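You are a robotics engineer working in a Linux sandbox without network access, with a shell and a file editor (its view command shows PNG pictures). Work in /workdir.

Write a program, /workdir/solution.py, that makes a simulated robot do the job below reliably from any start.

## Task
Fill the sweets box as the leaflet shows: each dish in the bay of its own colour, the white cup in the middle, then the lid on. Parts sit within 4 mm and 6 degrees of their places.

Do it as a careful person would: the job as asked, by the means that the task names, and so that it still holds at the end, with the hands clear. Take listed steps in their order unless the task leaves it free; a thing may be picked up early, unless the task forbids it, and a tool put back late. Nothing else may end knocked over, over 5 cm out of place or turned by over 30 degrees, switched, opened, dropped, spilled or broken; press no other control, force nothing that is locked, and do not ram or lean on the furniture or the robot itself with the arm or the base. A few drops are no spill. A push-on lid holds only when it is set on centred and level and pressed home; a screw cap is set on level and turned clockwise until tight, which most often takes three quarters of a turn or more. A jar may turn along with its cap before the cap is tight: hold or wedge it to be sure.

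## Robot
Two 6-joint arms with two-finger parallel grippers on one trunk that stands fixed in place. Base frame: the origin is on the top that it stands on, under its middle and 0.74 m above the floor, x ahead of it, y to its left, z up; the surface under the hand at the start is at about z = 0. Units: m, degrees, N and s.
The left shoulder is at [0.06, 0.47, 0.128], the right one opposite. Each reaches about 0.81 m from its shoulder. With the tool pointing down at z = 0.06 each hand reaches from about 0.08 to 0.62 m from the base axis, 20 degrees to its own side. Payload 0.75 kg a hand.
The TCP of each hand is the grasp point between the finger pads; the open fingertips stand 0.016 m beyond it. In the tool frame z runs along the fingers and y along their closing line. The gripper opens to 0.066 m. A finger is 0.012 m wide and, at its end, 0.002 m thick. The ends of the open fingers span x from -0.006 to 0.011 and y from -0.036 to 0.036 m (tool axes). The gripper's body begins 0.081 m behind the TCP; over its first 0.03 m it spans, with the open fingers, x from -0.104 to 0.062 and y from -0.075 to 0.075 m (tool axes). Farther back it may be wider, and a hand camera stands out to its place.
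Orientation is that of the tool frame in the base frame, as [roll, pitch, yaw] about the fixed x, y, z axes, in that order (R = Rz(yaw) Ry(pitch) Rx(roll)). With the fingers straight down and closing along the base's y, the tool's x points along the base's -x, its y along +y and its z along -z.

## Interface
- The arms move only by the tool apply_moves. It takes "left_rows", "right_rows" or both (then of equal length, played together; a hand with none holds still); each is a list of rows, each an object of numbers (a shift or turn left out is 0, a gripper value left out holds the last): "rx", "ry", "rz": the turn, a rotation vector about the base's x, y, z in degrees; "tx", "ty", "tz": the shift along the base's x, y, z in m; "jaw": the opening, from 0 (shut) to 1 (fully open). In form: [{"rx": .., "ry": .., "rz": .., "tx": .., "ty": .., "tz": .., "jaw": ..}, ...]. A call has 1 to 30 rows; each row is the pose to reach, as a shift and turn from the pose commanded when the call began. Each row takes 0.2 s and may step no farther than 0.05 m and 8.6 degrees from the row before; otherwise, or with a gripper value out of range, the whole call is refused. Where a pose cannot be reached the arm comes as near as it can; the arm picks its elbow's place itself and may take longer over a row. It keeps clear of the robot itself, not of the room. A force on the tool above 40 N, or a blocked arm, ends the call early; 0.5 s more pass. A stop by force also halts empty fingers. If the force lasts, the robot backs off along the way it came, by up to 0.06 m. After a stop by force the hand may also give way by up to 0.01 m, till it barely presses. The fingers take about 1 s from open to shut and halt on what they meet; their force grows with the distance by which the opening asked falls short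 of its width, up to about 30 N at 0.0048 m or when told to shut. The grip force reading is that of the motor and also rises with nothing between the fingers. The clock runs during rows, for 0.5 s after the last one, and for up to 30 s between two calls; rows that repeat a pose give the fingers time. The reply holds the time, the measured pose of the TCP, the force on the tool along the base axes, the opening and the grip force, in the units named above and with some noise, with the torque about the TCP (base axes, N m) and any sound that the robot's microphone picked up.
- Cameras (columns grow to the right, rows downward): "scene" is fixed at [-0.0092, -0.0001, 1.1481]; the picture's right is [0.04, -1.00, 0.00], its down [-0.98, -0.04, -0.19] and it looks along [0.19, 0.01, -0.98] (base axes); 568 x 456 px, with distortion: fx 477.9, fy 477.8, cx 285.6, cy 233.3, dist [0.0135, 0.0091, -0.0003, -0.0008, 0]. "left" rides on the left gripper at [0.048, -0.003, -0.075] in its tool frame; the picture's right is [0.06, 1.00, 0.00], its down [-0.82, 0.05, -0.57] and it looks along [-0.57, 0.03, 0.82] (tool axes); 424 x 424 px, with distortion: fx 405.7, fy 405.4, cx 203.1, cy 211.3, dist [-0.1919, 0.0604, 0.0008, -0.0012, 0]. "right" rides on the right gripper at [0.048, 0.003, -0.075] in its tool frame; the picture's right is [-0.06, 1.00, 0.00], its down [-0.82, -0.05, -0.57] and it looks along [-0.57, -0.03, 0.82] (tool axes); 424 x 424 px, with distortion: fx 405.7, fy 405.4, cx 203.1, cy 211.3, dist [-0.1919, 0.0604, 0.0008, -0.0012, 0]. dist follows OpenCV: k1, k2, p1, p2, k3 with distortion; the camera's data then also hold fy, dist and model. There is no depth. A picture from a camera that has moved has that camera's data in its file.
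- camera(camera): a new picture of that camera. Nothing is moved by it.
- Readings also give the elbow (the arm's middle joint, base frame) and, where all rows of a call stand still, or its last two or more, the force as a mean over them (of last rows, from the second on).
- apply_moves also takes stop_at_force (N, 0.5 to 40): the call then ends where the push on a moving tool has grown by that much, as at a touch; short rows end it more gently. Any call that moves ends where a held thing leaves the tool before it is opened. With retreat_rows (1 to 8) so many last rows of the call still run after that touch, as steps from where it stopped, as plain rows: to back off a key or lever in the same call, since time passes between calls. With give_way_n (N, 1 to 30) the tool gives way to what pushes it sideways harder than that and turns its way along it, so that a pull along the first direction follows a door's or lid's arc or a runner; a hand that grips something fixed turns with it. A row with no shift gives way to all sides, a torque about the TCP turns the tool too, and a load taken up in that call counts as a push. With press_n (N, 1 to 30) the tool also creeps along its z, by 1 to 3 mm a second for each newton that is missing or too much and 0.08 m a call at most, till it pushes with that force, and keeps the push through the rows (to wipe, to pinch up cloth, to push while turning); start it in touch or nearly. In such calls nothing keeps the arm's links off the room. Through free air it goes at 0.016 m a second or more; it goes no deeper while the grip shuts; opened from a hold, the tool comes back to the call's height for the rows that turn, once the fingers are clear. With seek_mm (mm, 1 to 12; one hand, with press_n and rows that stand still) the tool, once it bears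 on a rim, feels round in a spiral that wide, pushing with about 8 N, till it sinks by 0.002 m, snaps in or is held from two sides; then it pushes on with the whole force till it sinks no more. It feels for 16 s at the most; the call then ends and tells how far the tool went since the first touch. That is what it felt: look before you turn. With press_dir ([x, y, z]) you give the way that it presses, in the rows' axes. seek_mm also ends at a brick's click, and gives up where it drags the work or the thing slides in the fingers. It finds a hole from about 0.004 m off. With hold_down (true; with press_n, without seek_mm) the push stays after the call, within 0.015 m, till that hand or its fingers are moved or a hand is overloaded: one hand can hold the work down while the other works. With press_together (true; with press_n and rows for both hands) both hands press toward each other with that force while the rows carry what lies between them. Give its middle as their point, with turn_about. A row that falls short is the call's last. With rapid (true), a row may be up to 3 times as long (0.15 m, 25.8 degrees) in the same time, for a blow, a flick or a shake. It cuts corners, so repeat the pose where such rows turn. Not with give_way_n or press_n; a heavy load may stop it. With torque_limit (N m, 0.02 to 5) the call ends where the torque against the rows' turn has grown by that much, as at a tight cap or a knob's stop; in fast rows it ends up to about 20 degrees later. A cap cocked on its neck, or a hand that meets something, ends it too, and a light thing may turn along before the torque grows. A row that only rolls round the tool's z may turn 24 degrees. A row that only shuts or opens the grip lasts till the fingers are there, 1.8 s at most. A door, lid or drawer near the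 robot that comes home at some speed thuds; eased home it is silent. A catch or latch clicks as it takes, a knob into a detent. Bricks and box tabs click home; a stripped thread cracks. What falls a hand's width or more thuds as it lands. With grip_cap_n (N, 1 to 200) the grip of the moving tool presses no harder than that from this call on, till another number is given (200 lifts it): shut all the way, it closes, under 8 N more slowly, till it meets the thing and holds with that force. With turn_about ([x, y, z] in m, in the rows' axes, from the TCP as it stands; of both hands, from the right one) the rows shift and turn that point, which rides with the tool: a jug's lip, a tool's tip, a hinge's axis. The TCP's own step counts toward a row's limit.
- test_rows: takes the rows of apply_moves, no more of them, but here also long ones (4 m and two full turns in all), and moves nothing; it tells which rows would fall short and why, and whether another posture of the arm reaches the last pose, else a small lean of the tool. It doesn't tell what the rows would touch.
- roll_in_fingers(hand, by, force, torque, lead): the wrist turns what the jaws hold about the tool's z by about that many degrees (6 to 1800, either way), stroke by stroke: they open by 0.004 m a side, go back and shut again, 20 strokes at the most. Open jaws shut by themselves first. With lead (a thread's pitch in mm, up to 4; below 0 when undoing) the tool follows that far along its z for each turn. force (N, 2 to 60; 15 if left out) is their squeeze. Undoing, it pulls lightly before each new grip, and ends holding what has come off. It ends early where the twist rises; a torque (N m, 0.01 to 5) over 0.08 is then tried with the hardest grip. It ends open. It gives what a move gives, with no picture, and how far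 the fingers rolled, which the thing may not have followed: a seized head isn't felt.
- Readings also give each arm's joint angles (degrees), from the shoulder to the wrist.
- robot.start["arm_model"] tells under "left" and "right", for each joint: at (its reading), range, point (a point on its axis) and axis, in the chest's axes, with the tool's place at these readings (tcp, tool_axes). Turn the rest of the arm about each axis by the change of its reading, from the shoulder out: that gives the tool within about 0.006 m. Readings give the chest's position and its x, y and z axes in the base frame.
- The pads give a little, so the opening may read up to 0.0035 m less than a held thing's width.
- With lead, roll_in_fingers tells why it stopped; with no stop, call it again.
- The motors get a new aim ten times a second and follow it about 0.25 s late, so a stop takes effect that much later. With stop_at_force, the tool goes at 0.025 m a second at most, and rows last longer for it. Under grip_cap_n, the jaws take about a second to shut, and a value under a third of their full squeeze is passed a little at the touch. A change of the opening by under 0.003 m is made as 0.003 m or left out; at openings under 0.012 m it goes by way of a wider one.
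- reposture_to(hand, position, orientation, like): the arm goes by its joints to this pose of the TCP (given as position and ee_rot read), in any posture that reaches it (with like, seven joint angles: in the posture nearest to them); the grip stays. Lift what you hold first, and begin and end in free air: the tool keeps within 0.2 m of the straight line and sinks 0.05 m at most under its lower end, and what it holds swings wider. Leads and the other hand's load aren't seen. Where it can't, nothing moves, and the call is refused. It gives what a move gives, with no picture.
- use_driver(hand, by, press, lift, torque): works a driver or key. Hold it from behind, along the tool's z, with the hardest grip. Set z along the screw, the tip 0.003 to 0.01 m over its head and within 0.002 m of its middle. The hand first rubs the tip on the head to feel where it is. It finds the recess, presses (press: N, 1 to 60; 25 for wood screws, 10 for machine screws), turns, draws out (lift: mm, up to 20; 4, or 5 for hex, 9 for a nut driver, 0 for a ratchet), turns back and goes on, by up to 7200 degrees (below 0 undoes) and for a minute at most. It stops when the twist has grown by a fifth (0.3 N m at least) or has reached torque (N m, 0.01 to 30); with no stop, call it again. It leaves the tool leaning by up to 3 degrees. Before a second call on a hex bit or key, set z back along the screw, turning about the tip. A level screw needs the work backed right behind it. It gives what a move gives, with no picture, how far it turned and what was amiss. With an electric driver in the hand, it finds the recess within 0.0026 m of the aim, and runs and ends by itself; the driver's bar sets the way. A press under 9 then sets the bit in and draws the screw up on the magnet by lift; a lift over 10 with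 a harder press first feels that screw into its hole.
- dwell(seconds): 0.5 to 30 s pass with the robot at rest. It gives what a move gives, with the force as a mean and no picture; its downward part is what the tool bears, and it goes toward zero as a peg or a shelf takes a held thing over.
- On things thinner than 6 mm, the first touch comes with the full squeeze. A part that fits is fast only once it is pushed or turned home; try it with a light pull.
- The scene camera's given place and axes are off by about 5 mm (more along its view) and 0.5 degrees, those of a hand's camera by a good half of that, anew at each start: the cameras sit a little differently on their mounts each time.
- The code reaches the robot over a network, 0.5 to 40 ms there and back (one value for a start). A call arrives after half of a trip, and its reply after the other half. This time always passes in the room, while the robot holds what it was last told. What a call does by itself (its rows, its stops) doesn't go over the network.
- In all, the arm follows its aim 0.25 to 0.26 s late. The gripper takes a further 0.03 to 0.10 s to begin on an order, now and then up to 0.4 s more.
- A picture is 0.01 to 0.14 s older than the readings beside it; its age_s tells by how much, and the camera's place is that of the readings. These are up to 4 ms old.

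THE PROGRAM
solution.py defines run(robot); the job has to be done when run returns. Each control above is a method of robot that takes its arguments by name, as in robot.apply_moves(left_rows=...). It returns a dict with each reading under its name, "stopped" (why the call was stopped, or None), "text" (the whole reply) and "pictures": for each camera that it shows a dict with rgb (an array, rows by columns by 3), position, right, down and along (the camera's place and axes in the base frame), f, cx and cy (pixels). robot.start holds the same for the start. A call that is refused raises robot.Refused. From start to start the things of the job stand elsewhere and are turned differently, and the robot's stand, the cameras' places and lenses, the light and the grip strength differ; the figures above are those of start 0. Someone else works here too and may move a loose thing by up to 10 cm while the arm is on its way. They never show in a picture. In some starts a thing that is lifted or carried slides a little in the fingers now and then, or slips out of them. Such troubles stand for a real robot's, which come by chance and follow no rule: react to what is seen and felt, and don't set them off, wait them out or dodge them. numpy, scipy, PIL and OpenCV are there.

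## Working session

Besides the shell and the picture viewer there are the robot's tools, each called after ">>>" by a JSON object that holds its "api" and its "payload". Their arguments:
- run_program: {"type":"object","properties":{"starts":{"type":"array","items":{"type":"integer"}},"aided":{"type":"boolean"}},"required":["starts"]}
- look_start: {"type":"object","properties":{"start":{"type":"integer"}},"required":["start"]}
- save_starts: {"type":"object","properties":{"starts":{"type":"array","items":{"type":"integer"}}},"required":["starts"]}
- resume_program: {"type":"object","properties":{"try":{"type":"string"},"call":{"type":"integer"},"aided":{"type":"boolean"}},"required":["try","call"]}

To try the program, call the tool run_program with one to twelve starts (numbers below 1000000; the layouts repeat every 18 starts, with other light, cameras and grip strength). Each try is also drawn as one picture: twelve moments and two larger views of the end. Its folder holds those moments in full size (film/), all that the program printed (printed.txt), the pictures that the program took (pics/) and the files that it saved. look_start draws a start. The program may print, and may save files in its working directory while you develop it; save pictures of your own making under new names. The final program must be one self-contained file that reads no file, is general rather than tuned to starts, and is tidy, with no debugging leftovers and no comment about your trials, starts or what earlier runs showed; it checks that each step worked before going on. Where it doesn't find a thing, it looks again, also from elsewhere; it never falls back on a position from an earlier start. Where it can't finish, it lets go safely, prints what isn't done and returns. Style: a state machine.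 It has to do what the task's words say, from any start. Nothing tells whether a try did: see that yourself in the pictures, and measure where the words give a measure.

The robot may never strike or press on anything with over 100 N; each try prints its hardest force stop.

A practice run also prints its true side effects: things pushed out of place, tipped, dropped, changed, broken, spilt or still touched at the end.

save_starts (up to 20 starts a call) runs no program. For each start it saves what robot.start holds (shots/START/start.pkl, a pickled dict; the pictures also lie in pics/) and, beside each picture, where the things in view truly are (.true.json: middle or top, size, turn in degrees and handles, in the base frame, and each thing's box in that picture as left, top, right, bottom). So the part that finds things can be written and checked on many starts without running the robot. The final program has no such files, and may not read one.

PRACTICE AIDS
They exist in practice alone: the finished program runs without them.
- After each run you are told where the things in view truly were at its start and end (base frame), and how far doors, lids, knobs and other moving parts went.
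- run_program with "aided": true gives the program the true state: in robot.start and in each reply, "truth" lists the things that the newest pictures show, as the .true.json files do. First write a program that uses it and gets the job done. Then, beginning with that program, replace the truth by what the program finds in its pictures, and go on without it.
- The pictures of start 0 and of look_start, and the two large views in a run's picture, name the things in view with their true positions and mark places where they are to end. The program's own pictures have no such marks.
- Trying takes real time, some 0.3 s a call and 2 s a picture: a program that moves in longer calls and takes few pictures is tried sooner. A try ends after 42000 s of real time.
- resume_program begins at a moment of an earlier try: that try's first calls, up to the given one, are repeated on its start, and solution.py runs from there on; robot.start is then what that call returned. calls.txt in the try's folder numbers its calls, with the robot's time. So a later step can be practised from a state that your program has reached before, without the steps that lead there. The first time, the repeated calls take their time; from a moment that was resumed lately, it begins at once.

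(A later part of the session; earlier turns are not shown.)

View /tmp/s0.png

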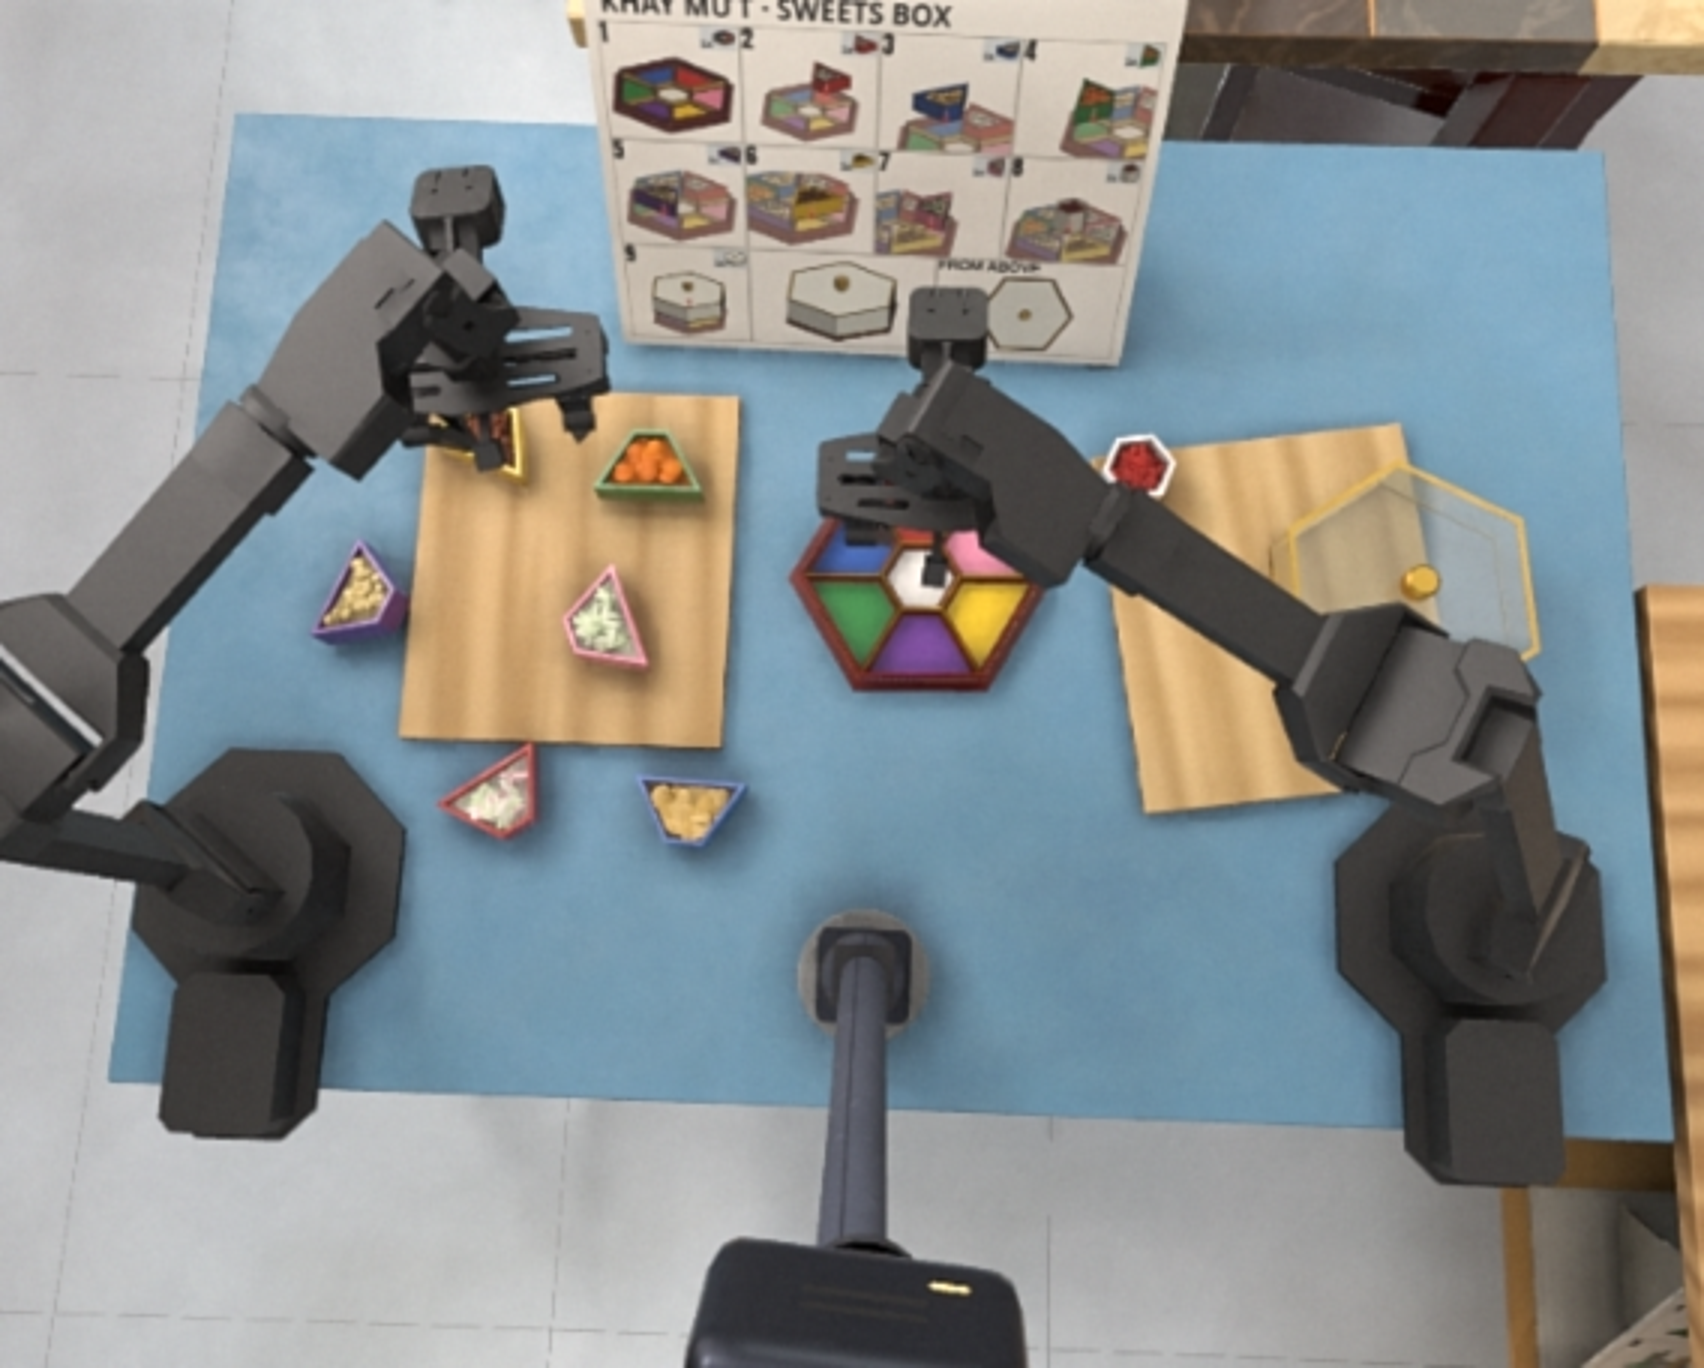

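View /tmp/m0.png

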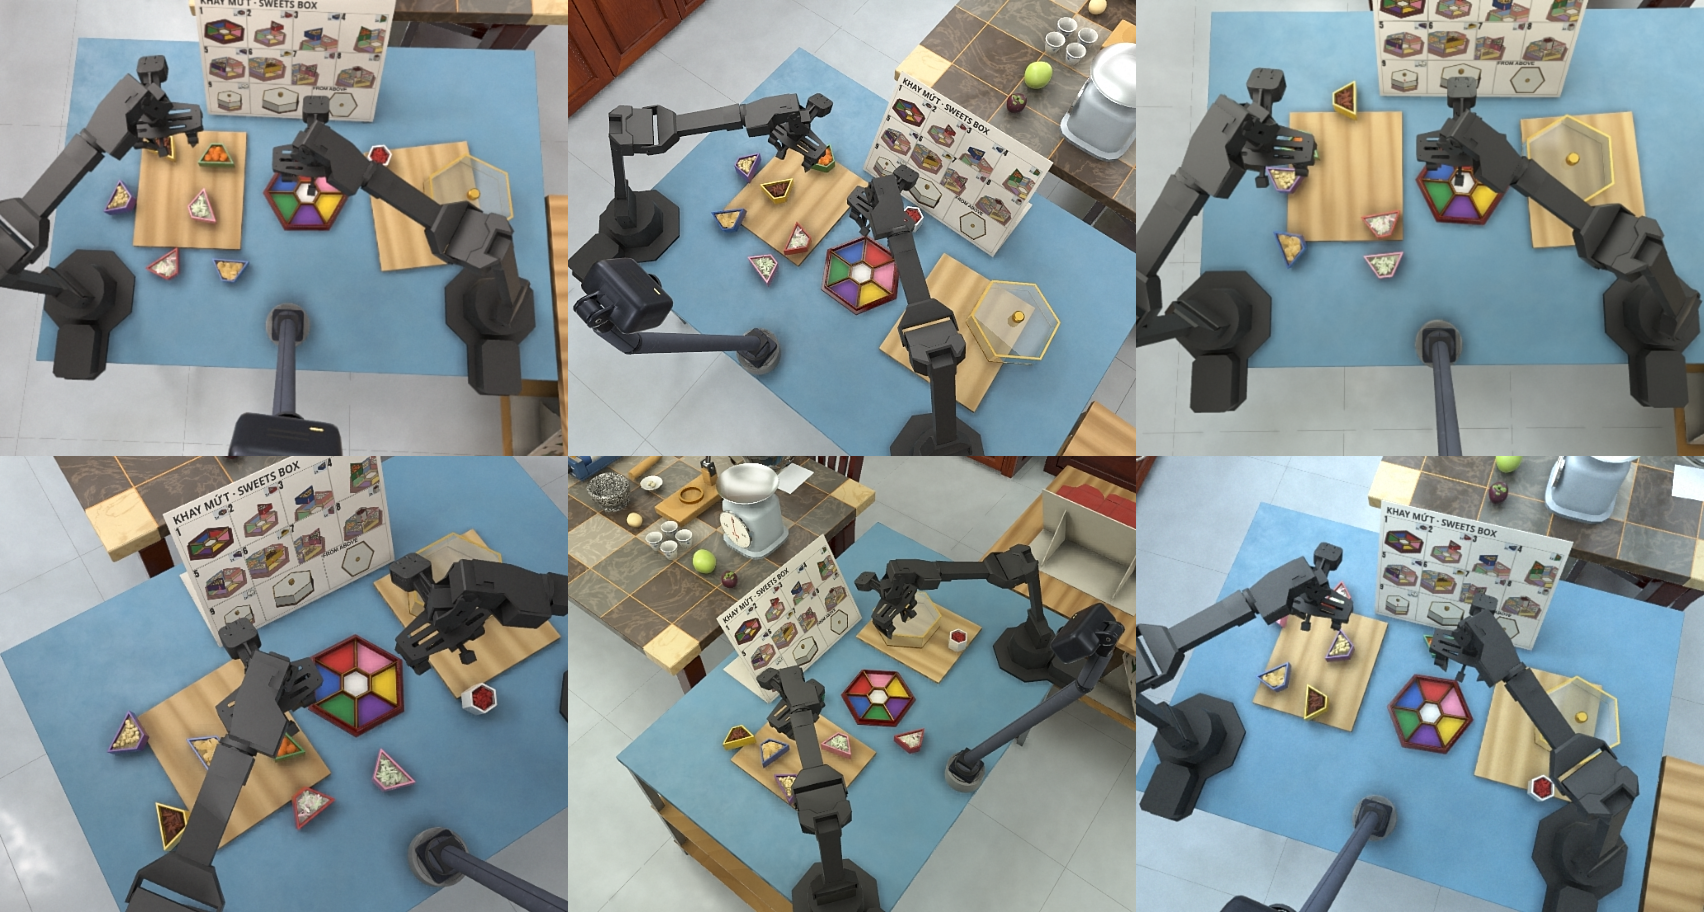

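View /tmp/m1.png

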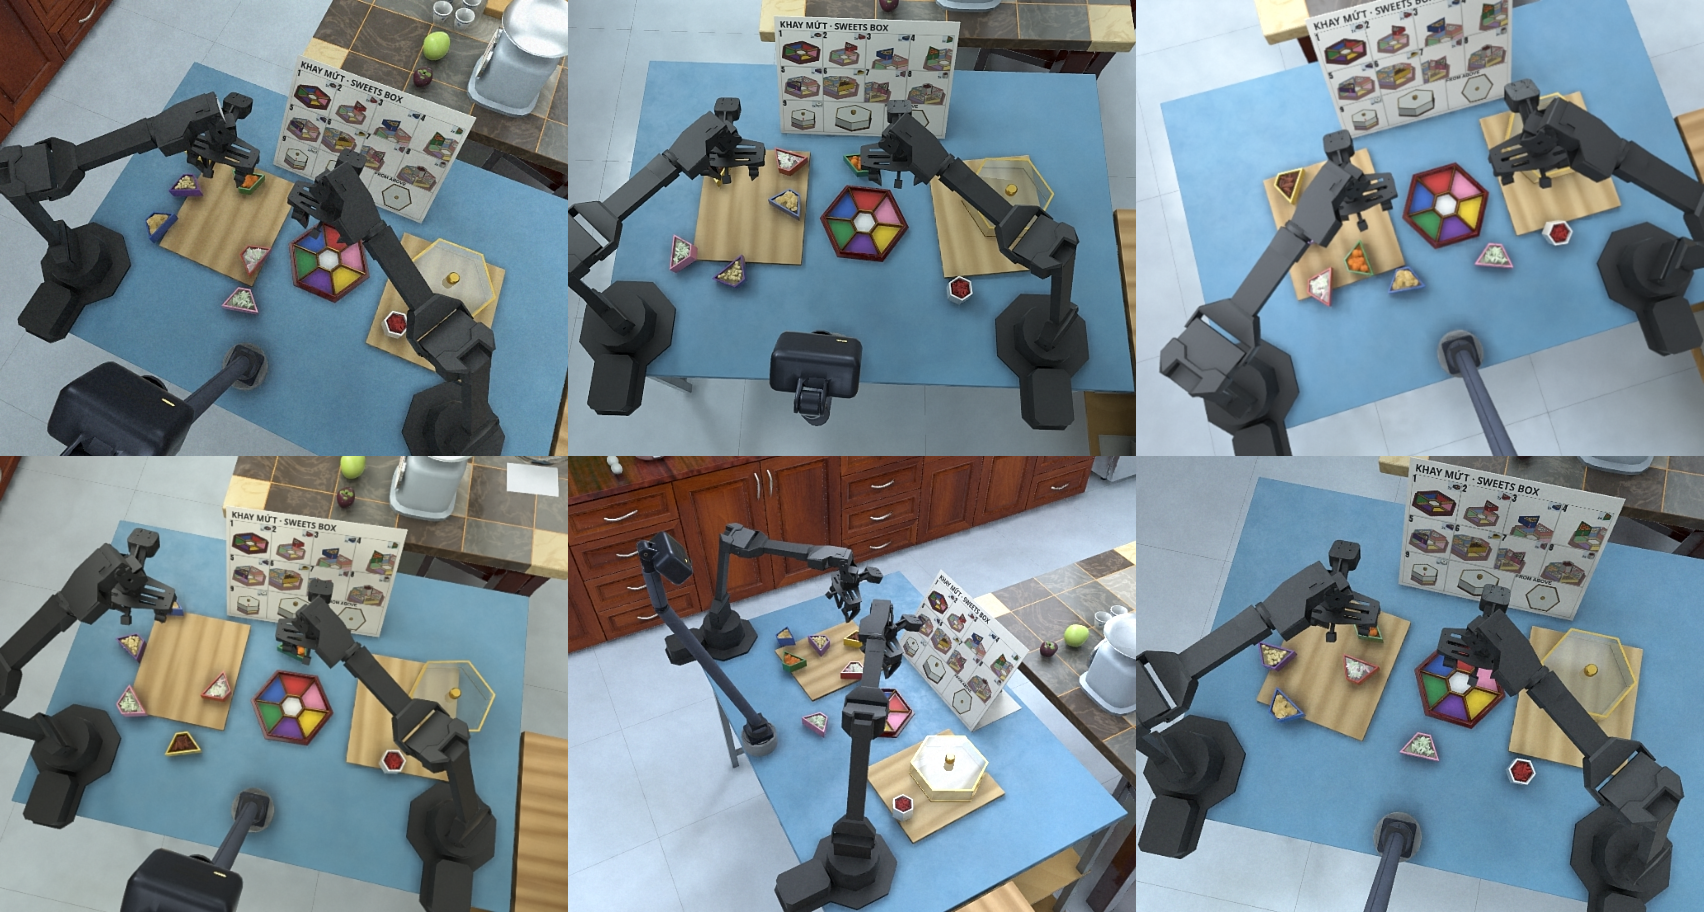

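View /tmp/m2.png

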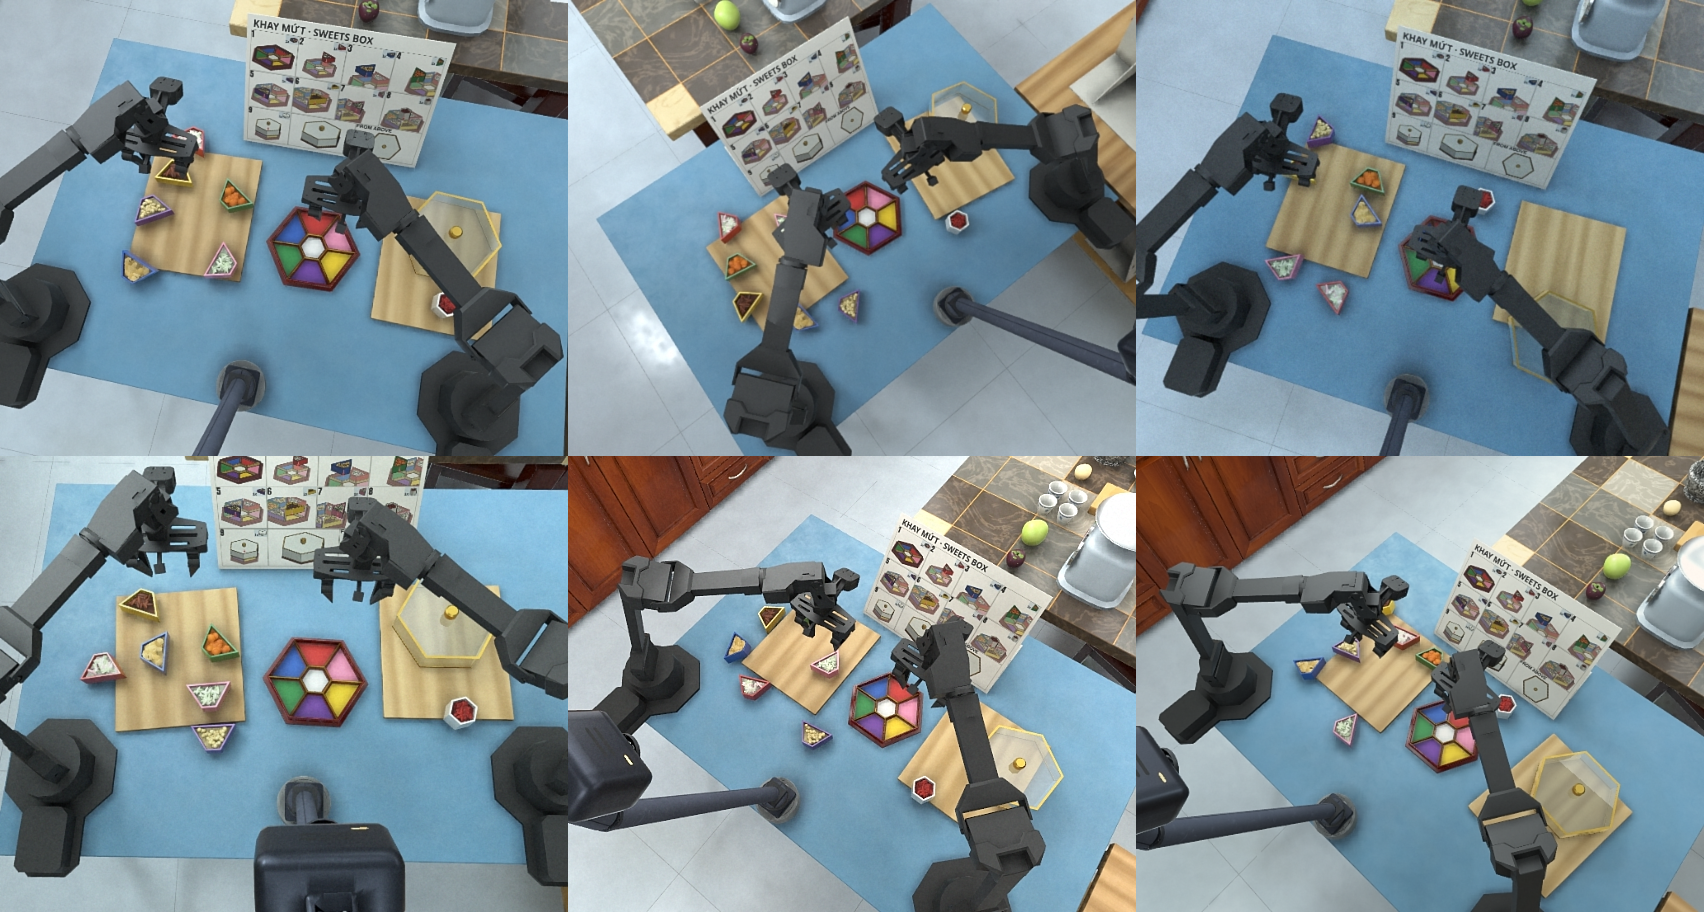

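```bash
cd /workdir; python -c "
import json,pickle
for i in range(18):
    d={}
    for c in ['scene','left','right']:
        for t in json.load(open(f'shots/{i}/pics/000_{c}.true.json'))['things']: d[t['name']]=t
    s=pickle.load(open(f'shots/{i}/start.pkl','rb'))
    print('---',i, s['left_position'], s['right_position'], s['pictures']['scene']['position'], s['pictures']['scene']['f'], s['pictures']['left']['f'], s['chest position'])
    for n,t in sorted(d.items()):
        print('  %-28s'%n, t['centre'], t['size'], t['yaw'], t['tilt'], t['foot_top_z'], {k:v for k,v in t.items() if k not in ('name','centre','size','yaw','tilt','foot_top_z','box')} or '')
"
```

```text
--- 0 [0.3432, 0.2394, 0.2643] [0.2855, -0.042, 0.2389] [-9.2000e-03 -1.0000e-04  1.1481e+00] 477.9 405.7 [0.0001, -0.0, 0.1279]
  candied coconut dish         [0.125, 0.288, 0.015] [0.088, 0.051, 0.03] -54.0 0 [0.0, 0.03] 
  candied ginger dish          [0.121, 0.142, 0.015] [0.088, 0.051, 0.03] -93.0 0 [0.0, 0.03] 
  candied kumquat dish         [0.405, 0.188, 0.025] [0.088, 0.051, 0.03] 90.0 0 [0.01, 0.04] 
  candied lotus seed dish      [0.284, 0.409, 0.02] [0.088, 0.051, 0.03] -20.0 12 [0.0, 0.04] 
  candied tamarind dish        [0.427, 0.322, 0.025] [0.088, 0.051, 0.03] 68.0 0 [0.01, 0.04] 
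  candied winter melon dish    [0.266, 0.219, 0.025] [0.088, 0.051, 0.03] -158.0 0 [0.01, 0.04] 
  lacquer sweets box           [0.323, -0.035, 0.01] [0.218, 0.189, 0.02] -88.0 0 [0.0, 0.02] 
  melon seed cup               [0.408, -0.207, 0.032] [0.059, 0.051, 0.043] 98.0 0 [0.01, 0.053] 
  sweet dish board             [0.325, 0.25, 0.005] [0.26, 0.3, 0.01] -90.0 0 [0.0, 0.01] 
  sweets box leaflet           [0.615, 0.011, 0.133] [0.42, 0.193, 0.265] -91.0 0 [0.0, 0.265] 
  sweets box lid               [0.31, -0.415, 0.05] [0.211, 0.182, 0.079] -176.0 0 [0.01, 0.089] 
  sweets lid board             [0.302, -0.325, 0.005] [0.26, 0.3, 0.01] -82.0 0 [0.0, 0.01] 
--- 1 [0.3767, 0.1776, 0.2098] [0.3432, -0.0834, 0.2088] [-0.149  -0.4045  1.4429] 612.0 405.7 [-0.0, 0.0002, 0.1278]
  candied coconut dish         [0.275, 0.104, 0.025] [0.088, 0.051, 0.03] 18.0 0 [0.01, 0.04] 
  candied ginger dish          [0.209, 0.286, 0.021] [0.088, 0.051, 0.03] -50.0 15 [-0.005, 0.048] 
  candied kumquat dish         [0.499, 0.204, 0.025] [0.088, 0.051, 0.03] -9.0 0 [0.01, 0.04] 
  candied lotus seed dish      [0.359, 0.364, 0.019] [0.088, 0.051, 0.03] -158.0 10 [-0.005, 0.042] 
  candied tamarind dish        [0.35, 0.24, 0.025] [0.088, 0.051, 0.03] -40.0 0 [0.01, 0.04] 
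  candied winter melon dish    [0.174, 0.13, 0.015] [0.088, 0.051, 0.03] 75.0 0 [0.0, 0.03] 
  lacquer sweets box           [0.308, -0.067, 0.01] [0.218, 0.189, 0.02] -89.0 0 [0.0, 0.02] 
  melon seed cup               [0.5, -0.083, 0.022] [0.059, 0.051, 0.043] 179.0 0 [0.0, 0.043] 
  sweet dish board             [0.375, 0.2, 0.005] [0.26, 0.3, 0.01] -90.0 0 [0.0, 0.01] 
  sweets box leaflet           [0.645, -0.096, 0.133] [0.42, 0.193, 0.265] -91.0 0 [0.0, 0.265] 
  sweets box lid               [0.418, -0.434, 0.049] [0.211, 0.182, 0.079] -176.0 5 [-0.002, 0.099] 
  sweets lid board             [0.337, -0.338, 0.005] [0.26, 0.3, 0.01] -87.0 0 [0.0, 0.01] 
--- 2 [0.3235, 0.2646, 0.2853] [0.3506, -0.0398, 0.2082] [0.1107 0.0328 1.0738] 478.1 405.7 [-0.0, 0.0001, 0.1279]
  candied coconut dish         [0.257, 0.12, 0.025] [0.088, 0.051, 0.03] -80.0 0 [0.01, 0.04] 
  candied ginger dish          [0.215, 0.318, 0.023] [0.088, 0.051, 0.03] 20.0 10 [0.0, 0.047] 
  candied kumquat dish         [0.445, 0.299, 0.025] [0.088, 0.051, 0.03] 76.0 0 [0.01, 0.04] 
  candied lotus seed dish      [0.36, 0.336, 0.025] [0.088, 0.051, 0.03] -94.0 0 [0.01, 0.04] 
  candied tamarind dish        [0.546, 0.206, 0.022] [0.088, 0.051, 0.03] -178.0 10 [0.0, 0.044] 
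  candied winter melon dish    [0.169, 0.116, 0.015] [0.088, 0.051, 0.03] -85.0 0 [0.0, 0.03] 
  lacquer sweets box           [0.358, -0.061, 0.01] [0.218, 0.189, 0.02] -94.0 0 [0.0, 0.02] 
  sweet dish board             [0.376, 0.206, 0.005] [0.26, 0.3, 0.01] -90.0 0 [0.0, 0.01] 
  sweets box leaflet           [0.659, -0.084, 0.133] [0.42, 0.193, 0.265] -91.0 0 [0.0, 0.265] 
  sweets box lid               [0.39, -0.29, 0.05] [0.211, 0.182, 0.079] 1.0 0 [0.01, 0.089] 
  sweets lid board             [0.364, -0.336, 0.005] [0.26, 0.3, 0.01] -86.0 0 [0.0, 0.01] 
--- 3 [0.3172, 0.1541, 0.2486] [0.269, -0.1046, 0.2686] [0.0842 0.2621 1.1041] 588.6 405.7 [0.0002, 0.0, 0.128]
  candied coconut dish         [0.2, 0.15, 0.02] [0.088, 0.051, 0.03] 98.0 14 [0.0, 0.041] 
  candied ginger dish          [0.373, 0.256, 0.025] [0.088, 0.051, 0.03] 5.0 0 [0.01, 0.04] 
  candied kumquat dish         [0.316, 0.141, 0.025] [0.088, 0.051, 0.03] -166.0 0 [0.01, 0.04] 
  candied lotus seed dish      [0.474, 0.373, 0.022] [0.088, 0.051, 0.03] -56.0 9 [0.0, 0.045] 
  candied tamarind dish        [0.29, 0.373, 0.02] [0.088, 0.051, 0.03] -16.0 12 [0.0, 0.04] 
  candied winter melon dish    [0.167, -0.006, 0.015] [0.088, 0.051, 0.03] -167.0 0 [0.0, 0.03] 
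  lacquer sweets box           [0.353, -0.057, 0.01] [0.218, 0.189, 0.02] -92.0 0 [0.0, 0.02] 
  melon seed cup               [0.201, -0.238, 0.027] [0.059, 0.051, 0.043] 152.0 13 [-0.003, 0.056] 
  sweet dish board             [0.368, 0.218, 0.005] [0.26, 0.3, 0.01] -87.0 0 [0.0, 0.01] 
  sweets box leaflet           [0.65, -0.074, 0.133] [0.42, 0.193, 0.265] -92.0 0 [0.0, 0.265] 
  sweets box lid               [0.425, -0.34, 0.05] [0.211, 0.182, 0.079] -90.0 0 [0.01, 0.089] 
  sweets lid board             [0.375, -0.34, 0.005] [0.26, 0.3, 0.01] -90.0 0 [0.0, 0.01] 
--- 4 [0.3481, 0.2297, 0.2102] [0.3303, -0.1237, 0.2568] [-0.221   0.772   1.4991] 617.6 405.7 [0.0002, -0.0001, 0.1281]
  candied coconut dish         [0.163, 0.008, 0.015] [0.088, 0.051, 0.03] -127.0 0 [0.0, 0.03] 
  candied ginger dish          [0.448, 0.266, 0.025] [0.088, 0.051, 0.03] 78.0 0 [0.01, 0.04] 
  candied kumquat dish         [0.479, 0.078, 0.023] [0.088, 0.051, 0.03] 78.0 13 [-0.003, 0.048] 
  candied lotus seed dish      [0.337, 0.312, 0.025] [0.088, 0.051, 0.03] -21.0 0 [0.01, 0.04] 
  candied tamarind dish        [0.547, 0.285, 0.02] [0.088, 0.051, 0.03] 50.0 12 [-0.004, 0.045] 
  candied winter melon dish    [0.313, 0.138, 0.025] [0.088, 0.051, 0.03] 16.0 0 [0.01, 0.04] 
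  lacquer sweets box           [0.327, -0.061, 0.01] [0.218, 0.189, 0.02] -87.0 0 [0.0, 0.02] 
  melon seed cup               [0.249, -0.358, 0.032] [0.059, 0.051, 0.043] -118.0 0 [0.01, 0.053] 
  sweet dish board             [0.373, 0.219, 0.005] [0.26, 0.3, 0.01] -90.0 0 [0.0, 0.01] 
  sweets box leaflet           [0.65, -0.064, 0.133] [0.42, 0.193, 0.265] -92.0 0 [0.0, 0.265] 
  sweets box lid               [0.42, -0.331, 0.05] [0.211, 0.182, 0.079] -88.0 0 [0.01, 0.089] 
  sweets lid board             [0.37, -0.333, 0.005] [0.26, 0.3, 0.01] -88.0 0 [0.0, 0.01] 
--- 5 [0.3563, 0.2169, 0.2108] [0.3398, -0.0957, 0.2087] [ 0.0387 -0.098   1.1223] 461.0 405.7 [-0.0, 0.0001, 0.1281]
  candied coconut dish         [0.496, 0.258, 0.022] [0.088, 0.051, 0.03] -17.0 9 [0.0, 0.044] 
  candied ginger dish          [0.245, 0.335, 0.025] [0.088, 0.051, 0.03] -49.0 0 [0.01, 0.04] 
  candied kumquat dish         [0.444, -0.026, 0.015] [0.088, 0.051, 0.03] -80.0 0 [0.0, 0.03] 
  candied lotus seed dish      [0.368, 0.206, 0.025] [0.088, 0.051, 0.03] -6.0 0 [0.01, 0.04] 
  candied tamarind dish        [0.217, 0.219, 0.025] [0.088, 0.051, 0.03] 15.0 0 [0.01, 0.04] 
  candied winter melon dish    [0.422, 0.403, 0.02] [0.088, 0.051, 0.03] -173.0 12 [-0.001, 0.041] 
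  lacquer sweets box           [0.276, -0.051, 0.01] [0.218, 0.189, 0.02] -83.0 0 [0.0, 0.02] 
  melon seed cup               [0.171, -0.348, 0.032] [0.059, 0.051, 0.043] 70.0 0 [0.01, 0.053] 
  sweet dish board             [0.325, 0.25, 0.005] [0.26, 0.3, 0.01] -90.0 0 [0.0, 0.01] 
  sweets box leaflet           [0.596, -0.042, 0.133] [0.42, 0.193, 0.265] -88.0 0 [0.0, 0.265] 
  sweets box lid               [0.349, -0.392, 0.05] [0.211, 0.182, 0.079] -106.0 0 [0.01, 0.089] 
  sweets lid board             [0.312, -0.321, 0.005] [0.26, 0.3, 0.01] -89.0 0 [0.0, 0.01] 
--- 6 [0.3067, 0.1749, 0.2712] [0.2837, -0.0523, 0.2645] [-0.054  -0.1265  1.1067] 466.5 405.7 [-0.0001, 0.0001, 0.128]
  candied coconut dish         [0.238, 0.098, 0.025] [0.088, 0.051, 0.03] 167.0 0 [0.01, 0.04] 
  candied ginger dish          [0.223, 0.356, 0.02] [0.088, 0.051, 0.03] 164.0 11 [-0.002, 0.042] 
  candied kumquat dish         [0.416, 0.201, 0.025] [0.088, 0.051, 0.03] -76.0 0 [0.01, 0.04] 
  candied lotus seed dish      [0.349, 0.337, 0.024] [0.088, 0.051, 0.03] 108.0 16 [-0.005, 0.052] 
  candied tamarind dish        [0.453, 0.345, 0.023] [0.088, 0.051, 0.03] -34.0 10 [0.0, 0.046] 
  candied winter melon dish    [0.135, 0.075, 0.015] [0.088, 0.051, 0.03] 104.0 0 [0.0, 0.03] 
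  lacquer sweets box           [0.316, -0.073, 0.01] [0.218, 0.189, 0.02] -89.0 0 [0.0, 0.02] 
  melon seed cup               [0.225, -0.274, 0.032] [0.059, 0.051, 0.043] -20.0 0 [0.01, 0.053] 
  sweet dish board             [0.325, 0.2, 0.005] [0.26, 0.3, 0.01] -90.0 0 [0.0, 0.01] 
  sweets box leaflet           [0.601, -0.043, 0.133] [0.42, 0.193, 0.265] -90.0 0 [0.0, 0.265] 
  sweets box lid               [0.367, -0.353, 0.05] [0.211, 0.182, 0.079] -88.0 0 [0.01, 0.089] 
  sweets lid board             [0.317, -0.354, 0.005] [0.26, 0.3, 0.01] -88.0 0 [0.0, 0.01] 
--- 7 [0.352, 0.2248, 0.2103] [0.3305, -0.1224, 0.2496] [-0.2202 -0.0377  1.4093] 617.6 405.7 [-0.0001, 0.0, 0.1278]
  candied coconut dish         [0.472, 0.134, 0.025] [0.088, 0.051, 0.03] -106.0 0 [0.01, 0.04] 
  candied ginger dish          [0.368, 0.122, 0.025] [0.088, 0.051, 0.03] 61.0 0 [0.01, 0.04] 
  candied kumquat dish         [0.479, -0.05, 0.015] [0.088, 0.051, 0.03] -82.0 0 [0.0, 0.03] 
  candied lotus seed dish      [0.181, 0.237, 0.019] [0.088, 0.051, 0.03] -49.0 10 [-0.005, 0.042] 
  candied tamarind dish        [0.457, 0.306, 0.025] [0.088, 0.051, 0.03] 156.0 0 [0.01, 0.04] 
  candied winter melon dish    [0.231, 0.36, 0.021] [0.088, 0.051, 0.03] 1.0 17 [0.0, 0.043] 
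  lacquer sweets box           [0.329, -0.06, 0.01] [0.218, 0.189, 0.02] -95.0 0 [0.0, 0.02] 
  melon seed cup               [0.162, -0.284, 0.022] [0.059, 0.051, 0.043] -54.0 0 [0.0, 0.043] 
  sweet dish board             [0.368, 0.213, 0.005] [0.26, 0.3, 0.01] -91.0 0 [0.0, 0.01] 
  sweets box leaflet           [0.664, -0.051, 0.133] [0.42, 0.193, 0.265] -90.0 0 [0.0, 0.265] 
  sweets box lid               [0.393, -0.402, 0.05] [0.211, 0.182, 0.079] 91.0 0 [0.01, 0.089] 
  sweets lid board             [0.36, -0.362, 0.005] [0.26, 0.3, 0.01] -83.0 0 [0.0, 0.01] 
--- 8 [0.3344, 0.1103, 0.2097] [0.3001, -0.1861, 0.2799] [0.1168 0.0474 1.0871] 467.2 405.7 [0.0001, -0.0001, 0.128]
  candied coconut dish         [0.23, 0.261, 0.025] [0.088, 0.051, 0.03] 163.0 0 [0.01, 0.04] 
  candied ginger dish          [0.193, 0.072, 0.015] [0.088, 0.051, 0.03] 84.0 0 [0.0, 0.03] 
  candied kumquat dish         [0.261, 0.166, 0.025] [0.088, 0.051, 0.03] -174.0 0 [0.01, 0.04] 
  candied lotus seed dish      [0.357, 0.258, 0.025] [0.088, 0.051, 0.03] 92.0 0 [0.01, 0.04] 
  candied tamarind dish        [0.484, 0.273, 0.025] [0.088, 0.051, 0.03] 148.0 0 [0.01, 0.04] 
  candied winter melon dish    [0.187, -0.141, 0.015] [0.088, 0.051, 0.03] 69.0 0 [0.0, 0.03] 
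  lacquer sweets box           [0.335, -0.07, 0.01] [0.218, 0.189, 0.02] -90.0 0 [0.0, 0.02] 
  melon seed cup               [0.196, -0.295, 0.027] [0.059, 0.051, 0.043] -39.0 14 [-0.003, 0.058] 
  sweet dish board             [0.37, 0.196, 0.005] [0.26, 0.3, 0.01] -88.0 0 [0.0, 0.01] 
  sweets box leaflet           [0.653, -0.095, 0.133] [0.42, 0.193, 0.265] -91.0 0 [0.0, 0.265] 
  sweets box lid               [0.415, -0.34, 0.05] [0.211, 0.182, 0.079] -90.0 0 [0.01, 0.089] 
  sweets lid board             [0.365, -0.339, 0.005] [0.26, 0.3, 0.01] -90.0 0 [0.0, 0.01] 
--- 9 [0.3109, 0.2798, 0.3244] [0.3471, -0.0636, 0.2086] [-0.049  -0.0863  1.1598] 467.7 405.7 [0.0001, -0.0, 0.1279]
  candied coconut dish         [0.272, 0.152, 0.025] [0.088, 0.051, 0.03] -28.0 0 [0.01, 0.04] 
  candied ginger dish          [0.48, 0.352, 0.024] [0.088, 0.051, 0.03] -139.0 12 [-0.001, 0.049] 
  candied kumquat dish         [0.434, -0.013, 0.015] [0.088, 0.051, 0.03] 75.0 0 [0.0, 0.03] 
  candied lotus seed dish      [0.35, 0.408, 0.015] [0.088, 0.051, 0.03] 57.0 0 [0.0, 0.03] 
  candied tamarind dish        [0.121, 0.208, 0.015] [0.088, 0.051, 0.03] 109.0 0 [0.0, 0.03] 
  candied winter melon dish    [0.185, 0.365, 0.025] [0.088, 0.051, 0.03] -136.0 0 [0.01, 0.04] 
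  lacquer sweets box           [0.274, -0.036, 0.01] [0.218, 0.189, 0.02] -87.0 0 [0.0, 0.02] 
  melon seed cup               [0.181, -0.304, 0.032] [0.059, 0.051, 0.043] -78.0 0 [0.01, 0.053] 
  sweet dish board             [0.325, 0.25, 0.005] [0.26, 0.3, 0.01] -90.0 0 [0.0, 0.01] 
  sweets box leaflet           [0.6, -0.012, 0.133] [0.42, 0.193, 0.265] -87.0 0 [0.0, 0.265] 
  sweets box lid               [0.37, -0.422, 0.05] [0.211, 0.182, 0.079] 163.0 0 [0.01, 0.089] 
  sweets lid board             [0.315, -0.323, 0.005] [0.26, 0.3, 0.01] -89.0 0 [0.0, 0.01] 
--- 10 [0.3722, 0.1883, 0.2098] [0.3419, -0.0861, 0.2353] [-0.2654 -1.0945  1.421 ] 617.6 405.7 [-0.0001, 0.0002, 0.128]
  candied coconut dish         [0.369, 0.113, 0.025] [0.088, 0.051, 0.03] 151.0 0 [0.01, 0.04] 
  candied ginger dish          [0.233, 0.36, 0.021] [0.088, 0.051, 0.03] -98.0 14 [-0.007, 0.048] 
  candied kumquat dish         [0.202, 0.237, 0.025] [0.088, 0.051, 0.03] -57.0 0 [0.01, 0.04] 
  candied lotus seed dish      [0.328, 0.274, 0.025] [0.088, 0.051, 0.03] 94.0 0 [0.01, 0.04] 
  candied tamarind dish        [0.447, 0.236, 0.025] [0.088, 0.051, 0.03] 137.0 0 [0.01, 0.04] 
  candied winter melon dish    [0.178, -0.021, 0.015] [0.088, 0.051, 0.03] 113.0 0 [0.0, 0.03] 
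  lacquer sweets box           [0.362, -0.06, 0.01] [0.218, 0.189, 0.02] -90.0 0 [0.0, 0.02] 
  melon seed cup               [0.244, -0.397, 0.032] [0.059, 0.051, 0.043] 121.0 0 [0.01, 0.053] 
  sweet dish board             [0.342, 0.213, 0.005] [0.26, 0.3, 0.01] -86.0 0 [0.0, 0.01] 
  sweets box leaflet           [0.655, -0.04, 0.133] [0.42, 0.193, 0.265] -88.0 0 [0.0, 0.265] 
  sweets box lid               [0.418, -0.348, 0.05] [0.211, 0.182, 0.079] -88.0 0 [0.01, 0.089] 
  sweets lid board             [0.368, -0.35, 0.005] [0.26, 0.3, 0.01] -88.0 0 [0.0, 0.01] 
--- 11 [0.3753, 0.1812, 0.209] [0.3434, -0.0812, 0.2089] [ 0.0861 -0.0314  1.1215] 501.6 405.7 [0.0001, -0.0001, 0.128]
  candied coconut dish         [0.33, 0.166, 0.025] [0.088, 0.051, 0.03] -99.0 0 [0.01, 0.04] 
  candied ginger dish          [0.214, 0.306, 0.025] [0.088, 0.051, 0.03] -122.0 0 [0.01, 0.04] 
  candied kumquat dish         [0.436, 0.169, 0.025] [0.088, 0.051, 0.03] -148.0 0 [0.01, 0.04] 
  candied lotus seed dish      [0.323, 0.358, 0.025] [0.088, 0.051, 0.03] -94.0 0 [0.01, 0.04] 
  candied tamarind dish        [0.513, 0.271, 0.025] [0.088, 0.051, 0.03] 92.0 0 [0.01, 0.04] 
  candied winter melon dish    [0.198, -0.01, 0.015] [0.088, 0.051, 0.03] 89.0 0 [0.0, 0.03] 
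  lacquer sweets box           [0.357, -0.066, 0.01] [0.218, 0.189, 0.02] -95.0 0 [0.0, 0.02] 
  melon seed cup               [0.185, -0.231, 0.022] [0.059, 0.051, 0.043] 31.0 0 [0.0, 0.043] 
  sweet dish board             [0.35, 0.225, 0.005] [0.26, 0.3, 0.01] -99.0 0 [0.0, 0.01] 
  sweets box leaflet           [0.658, -0.089, 0.133] [0.42, 0.193, 0.265] -91.0 0 [0.0, 0.265] 
  sweets box lid               [0.423, -0.333, 0.05] [0.211, 0.182, 0.079] -91.0 0 [0.01, 0.089] 
  sweets lid board             [0.373, -0.332, 0.005] [0.26, 0.3, 0.01] -91.0 0 [0.0, 0.01] 
--- 12 [0.3613, 0.2084, 0.2329] [0.3293, -0.1266, 0.2385] [ 0.0228 -0.0865  1.0899] 487.1 405.7 [-0.0, -0.0, 0.1281]
  candied coconut dish         [0.526, 0.243, 0.021] [0.088, 0.051, 0.03] 74.0 12 [-0.002, 0.043] 
  candied ginger dish          [0.189, 0.286, 0.022] [0.088, 0.051, 0.03] -110.0 16 [-0.004, 0.048] 
  candied kumquat dish         [0.394, 0.114, 0.025] [0.088, 0.051, 0.03] -124.0 0 [0.01, 0.04] 
  candied lotus seed dish      [0.336, 0.291, 0.025] [0.088, 0.051, 0.03] 122.0 0 [0.01, 0.04] 
  candied tamarind dish        [0.433, 0.259, 0.025] [0.088, 0.051, 0.03] 93.0 0 [0.01, 0.04] 
  candied winter melon dish    [0.24, 0.096, 0.025] [0.088, 0.051, 0.03] -16.0 0 [0.01, 0.04] 
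  lacquer sweets box           [0.325, -0.089, 0.01] [0.218, 0.189, 0.02] -87.0 0 [0.0, 0.02] 
  melon seed cup               [0.252, -0.395, 0.032] [0.059, 0.051, 0.043] -4.0 0 [0.01, 0.053] 
  sweet dish board             [0.357, 0.193, 0.005] [0.26, 0.3, 0.01] -87.0 0 [0.0, 0.01] 
  sweets box leaflet           [0.66, -0.078, 0.133] [0.42, 0.193, 0.265] -88.0 0 [0.0, 0.265] 
  sweets box lid               [0.401, -0.383, 0.05] [0.211, 0.182, 0.079] 87.0 0 [0.01, 0.089] 
  sweets lid board             [0.344, -0.373, 0.005] [0.26, 0.3, 0.01] -90.0 0 [0.0, 0.01] 
--- 13 [0.2978, 0.1906, 0.2932] [0.2843, -0.0506, 0.2668] [0.0741 0.2632 1.1273] 420.6 405.7 [0.0, 0.0001, 0.1279]
  candied coconut dish         [0.53, 0.342, 0.024] [0.088, 0.051, 0.03] -24.0 12 [-0.001, 0.049] 
  candied ginger dish          [0.212, 0.335, 0.023] [0.088, 0.051, 0.03] -173.0 12 [-0.002, 0.047] 
  candied kumquat dish         [0.427, 0.384, 0.025] [0.088, 0.051, 0.03] 81.0 0 [0.01, 0.04] 
  candied lotus seed dish      [0.167, 0.215, 0.015] [0.088, 0.051, 0.03] 137.0 0 [0.0, 0.03] 
  candied tamarind dish        [0.332, 0.423, 0.025] [0.088, 0.051, 0.03] 110.0 0 [0.01, 0.04] 
  candied winter melon dish    [0.432, 0.219, 0.025] [0.088, 0.051, 0.03] -138.0 0 [0.01, 0.04] 
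  lacquer sweets box           [0.331, 0.029, 0.01] [0.218, 0.189, 0.02] -95.0 0 [0.0, 0.02] 
  melon seed cup               [0.167, -0.153, 0.022] [0.059, 0.051, 0.043] 148.0 0 [0.0, 0.043] 
  sweet dish board             [0.375, 0.3, 0.005] [0.26, 0.3, 0.01] -90.0 0 [0.0, 0.01] 
  sweets box leaflet           [0.65, 0.02, 0.133] [0.42, 0.193, 0.265] -91.0 0 [0.0, 0.265] 
  sweets box lid               [0.396, -0.364, 0.049] [0.211, 0.182, 0.079] -101.0 6 [-0.004, 0.102] 
  sweets lid board             [0.337, -0.27, 0.005] [0.26, 0.3, 0.01] -99.0 0 [0.0, 0.01] 
--- 14 [0.352, 0.3495, 0.2347] [0.2887, -0.0048, 0.2079] [0.1183 0.0034 1.1056] 469.1 405.7 [0.0001, -0.0001, 0.1283]
  candied coconut dish         [0.17, 0.227, 0.015] [0.088, 0.051, 0.03] 55.0 0 [0.0, 0.03] 
  candied ginger dish          [0.364, 0.226, 0.025] [0.088, 0.051, 0.03] -129.0 0 [0.01, 0.04] 
  candied kumquat dish         [0.455, 0.238, 0.025] [0.088, 0.051, 0.03] 90.0 0 [0.01, 0.04] 
  candied lotus seed dish      [0.538, 0.392, 0.023] [0.088, 0.051, 0.03] 3.0 11 [-0.001, 0.046] 
  candied tamarind dish        [0.432, 0.41, 0.025] [0.088, 0.051, 0.03] 92.0 0 [0.01, 0.04] 
  candied winter melon dish    [0.19, 0.359, 0.019] [0.088, 0.051, 0.03] -65.0 10 [-0.005, 0.042] 
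  lacquer sweets box           [0.326, 0.018, 0.01] [0.218, 0.189, 0.02] -89.0 0 [0.0, 0.02] 
  melon seed cup               [0.484, -0.038, 0.022] [0.059, 0.051, 0.043] 31.0 0 [0.0, 0.043] 
  sweet dish board             [0.375, 0.3, 0.005] [0.26, 0.3, 0.01] -90.0 0 [0.0, 0.01] 
  sweets box leaflet           [0.664, 0.029, 0.133] [0.42, 0.193, 0.265] -90.0 0 [0.0, 0.265] 
  sweets box lid               [0.218, -0.274, 0.049] [0.211, 0.182, 0.079] 143.0 6 [-0.004, 0.102] 
  sweets lid board             [0.374, -0.264, 0.005] [0.26, 0.3, 0.01] -89.0 0 [0.0, 0.01] 
--- 15 [0.3737, 0.239, 0.2372] [0.3439, -0.0784, 0.2089] [-0.121   0.0285  1.0891] 559.4 405.7 [0.0001, 0.0001, 0.1281]
  candied coconut dish         [0.269, 0.409, 0.022] [0.088, 0.051, 0.03] 96.0 10 [0.0, 0.044] 
  candied ginger dish          [0.299, 0.308, 0.025] [0.088, 0.051, 0.03] 180.0 0 [0.01, 0.04] 
  candied kumquat dish         [0.314, 0.182, 0.025] [0.088, 0.051, 0.03] -137.0 0 [0.01, 0.04] 
  candied lotus seed dish      [0.124, 0.177, 0.015] [0.088, 0.051, 0.03] -86.0 0 [0.0, 0.03] 
  candied tamarind dish        [0.411, 0.339, 0.025] [0.088, 0.051, 0.03] 72.0 0 [0.01, 0.04] 
  candied winter melon dish    [0.207, 0.189, 0.025] [0.088, 0.051, 0.03] -84.0 0 [0.01, 0.04] 
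  lacquer sweets box           [0.252, -0.023, 0.01] [0.218, 0.189, 0.02] -93.0 0 [0.0, 0.02] 
  melon seed cup               [0.18, -0.306, 0.032] [0.059, 0.051, 0.043] -135.0 0 [0.01, 0.053] 
  sweet dish board             [0.3, 0.261, 0.005] [0.26, 0.3, 0.01] -84.0 0 [0.0, 0.01] 
  sweets box leaflet           [0.608, -0.019, 0.133] [0.42, 0.193, 0.265] -89.0 0 [0.0, 0.265] 
  sweets box lid               [0.375, -0.29, 0.05] [0.211, 0.182, 0.079] -90.0 0 [0.01, 0.089] 
  sweets lid board             [0.325, -0.29, 0.005] [0.26, 0.3, 0.01] -90.0 0 [0.0, 0.01] 
--- 16 [0.3358, 0.1073, 0.2087] [0.3192, -0.1505, 0.2731] [-0.0627 -0.2764  1.0931] 446.7 405.7 [0.0001, -0.0, 0.1282]
  candied coconut dish         [0.182, 0.249, 0.015] [0.088, 0.051, 0.03] -69.0 0 [0.0, 0.03] 
  candied ginger dish          [0.253, 0.358, 0.02] [0.088, 0.051, 0.03] 24.0 13 [0.0, 0.04] 
  candied kumquat dish         [0.455, 0.272, 0.025] [0.088, 0.051, 0.03] -49.0 0 [0.01, 0.04] 
  candied lotus seed dish      [0.171, 0.034, 0.015] [0.088, 0.051, 0.03] -81.0 0 [0.0, 0.03] 
  candied tamarind dish        [0.382, 0.364, 0.015] [0.088, 0.051, 0.03] -177.0 0 [0.0, 0.03] 
  candied winter melon dish    [0.352, 0.121, 0.025] [0.088, 0.051, 0.03] -23.0 0 [0.01, 0.04] 
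  lacquer sweets box           [0.351, -0.068, 0.01] [0.218, 0.189, 0.02] -91.0 0 [0.0, 0.02] 
  melon seed cup               [0.22, -0.262, 0.032] [0.059, 0.051, 0.043] -91.0 0 [0.01, 0.053] 
  sweet dish board             [0.375, 0.2, 0.005] [0.26, 0.3, 0.01] -90.0 0 [0.0, 0.01] 
  sweets box leaflet           [0.648, -0.053, 0.133] [0.42, 0.193, 0.265] -92.0 0 [0.0, 0.265] 
  sweets box lid               [0.39, -0.408, 0.05] [0.211, 0.182, 0.079] -8.0 0 [0.01, 0.089] 
  sweets lid board             [0.361, -0.329, 0.005] [0.26, 0.3, 0.01] -91.0 0 [0.0, 0.01] 
--- 17 [0.315, 0.1595, 0.2498] [0.3408, -0.0907, 0.209] [-0.0126 -0.2853  1.1047] 445.2 405.7 [0.0, -0.0, 0.1281]
  candied coconut dish         [0.469, 0.215, 0.025] [0.088, 0.051, 0.03] -77.0 0 [0.01, 0.04] 
  candied ginger dish          [0.227, 0.344, 0.023] [0.088, 0.051, 0.03] -46.0 10 [0.0, 0.046] 
  candied kumquat dish         [0.479, 0.106, 0.025] [0.088, 0.051, 0.03] 96.0 0 [0.01, 0.04] 
  candied lotus seed dish      [0.35, 0.305, 0.025] [0.088, 0.051, 0.03] 106.0 0 [0.01, 0.04] 
  candied tamarind dish        [0.521, 0.333, 0.025] [0.088, 0.051, 0.03] 21.0 16 [-0.001, 0.05] 
  candied winter melon dish    [0.169, 0.144, 0.015] [0.088, 0.051, 0.03] -146.0 0 [0.0, 0.03] 
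  lacquer sweets box           [0.337, -0.056, 0.01] [0.218, 0.189, 0.02] -90.0 0 [0.0, 0.02] 
  melon seed cup               [0.493, -0.13, 0.022] [0.059, 0.051, 0.043] -118.0 0 [0.0, 0.043] 
  sweet dish board             [0.375, 0.2, 0.005] [0.26, 0.3, 0.01] -90.0 0 [0.0, 0.01] 
  sweets box leaflet           [0.651, -0.039, 0.133] [0.42, 0.193, 0.265] -90.0 0 [0.0, 0.265] 
  sweets box lid               [0.412, -0.392, 0.05] [0.211, 0.182, 0.079] -100.0 0 [0.01, 0.089] 
  sweets lid board             [0.355, -0.373, 0.005] [0.26, 0.3, 0.01] -100.0 0 [0.0, 0.01] 
```

>>> {"api": "look_start", "payload": {"start": 15}}

```text
time_s: 0.0
left_position: [0.3737, 0.239, 0.2372]
left_ee_rot: [179.4, -0.7, 179.8]
left_wrist_force: [0.4, -0.9, 0.3]
left_torque: [-0.04, 0.01, -0.01]
left_width: 0.066
left_grasp_force: 0.1
left_joint angles: [36.4, 6.5, 0.0, 80.1, 0.0, 94.3, 36.1]
left_elbow: [0.135, 0.415, 0.419]
right_position: [0.3439, -0.0784, 0.2089]
right_ee_rot: [-179.2, -0.6, -179.8]
right_wrist_force: [0.0, -0.6, -1.0]
right_torque: [0.06, -0.03, 0.0]
right_width: 0.066
right_grasp_force: 0.1
right_joint angles: [54.1, 27.1, 0.0, 55.0, 0.0, 98.8, 53.8]
right_elbow: [0.171, -0.3161, 0.3679]
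chest position: [0.0001, 0.0001, 0.1281]
chest axes: [[1.0, -0.0002, 0.0], [0.0002, 1.0, 0.0], [0.0, 0.0, 1.0]]
pictures: runs/002_start15/pics/000_scene.png, runs/002_start15/pics/000_right.png, runs/002_start15/pics/000_left.png
```

```bash
cd /workdir; python -c "
from PIL import Image
for k in range(2):
    W=Image.new('RGB',(424*4,424*3))
    for j in range(6):
        i=k*6+j+0
        W.paste(Image.open(f'shots/{i}/pics/000_left.png'),((j%2)*848,(j//2)*424))
        W.paste(Image.open(f'shots/{i}/pics/000_right.png'),((j%2)*848+424,(j//2)*424))
    W.save(f'/tmp/h{k}.png')
Image.open('runs/002_start15/pics/000_scene.png').resize((568*3,456*3),Image.BICUBIC).save('/tmp/s15.png')
"
```

```text
(no output)
```

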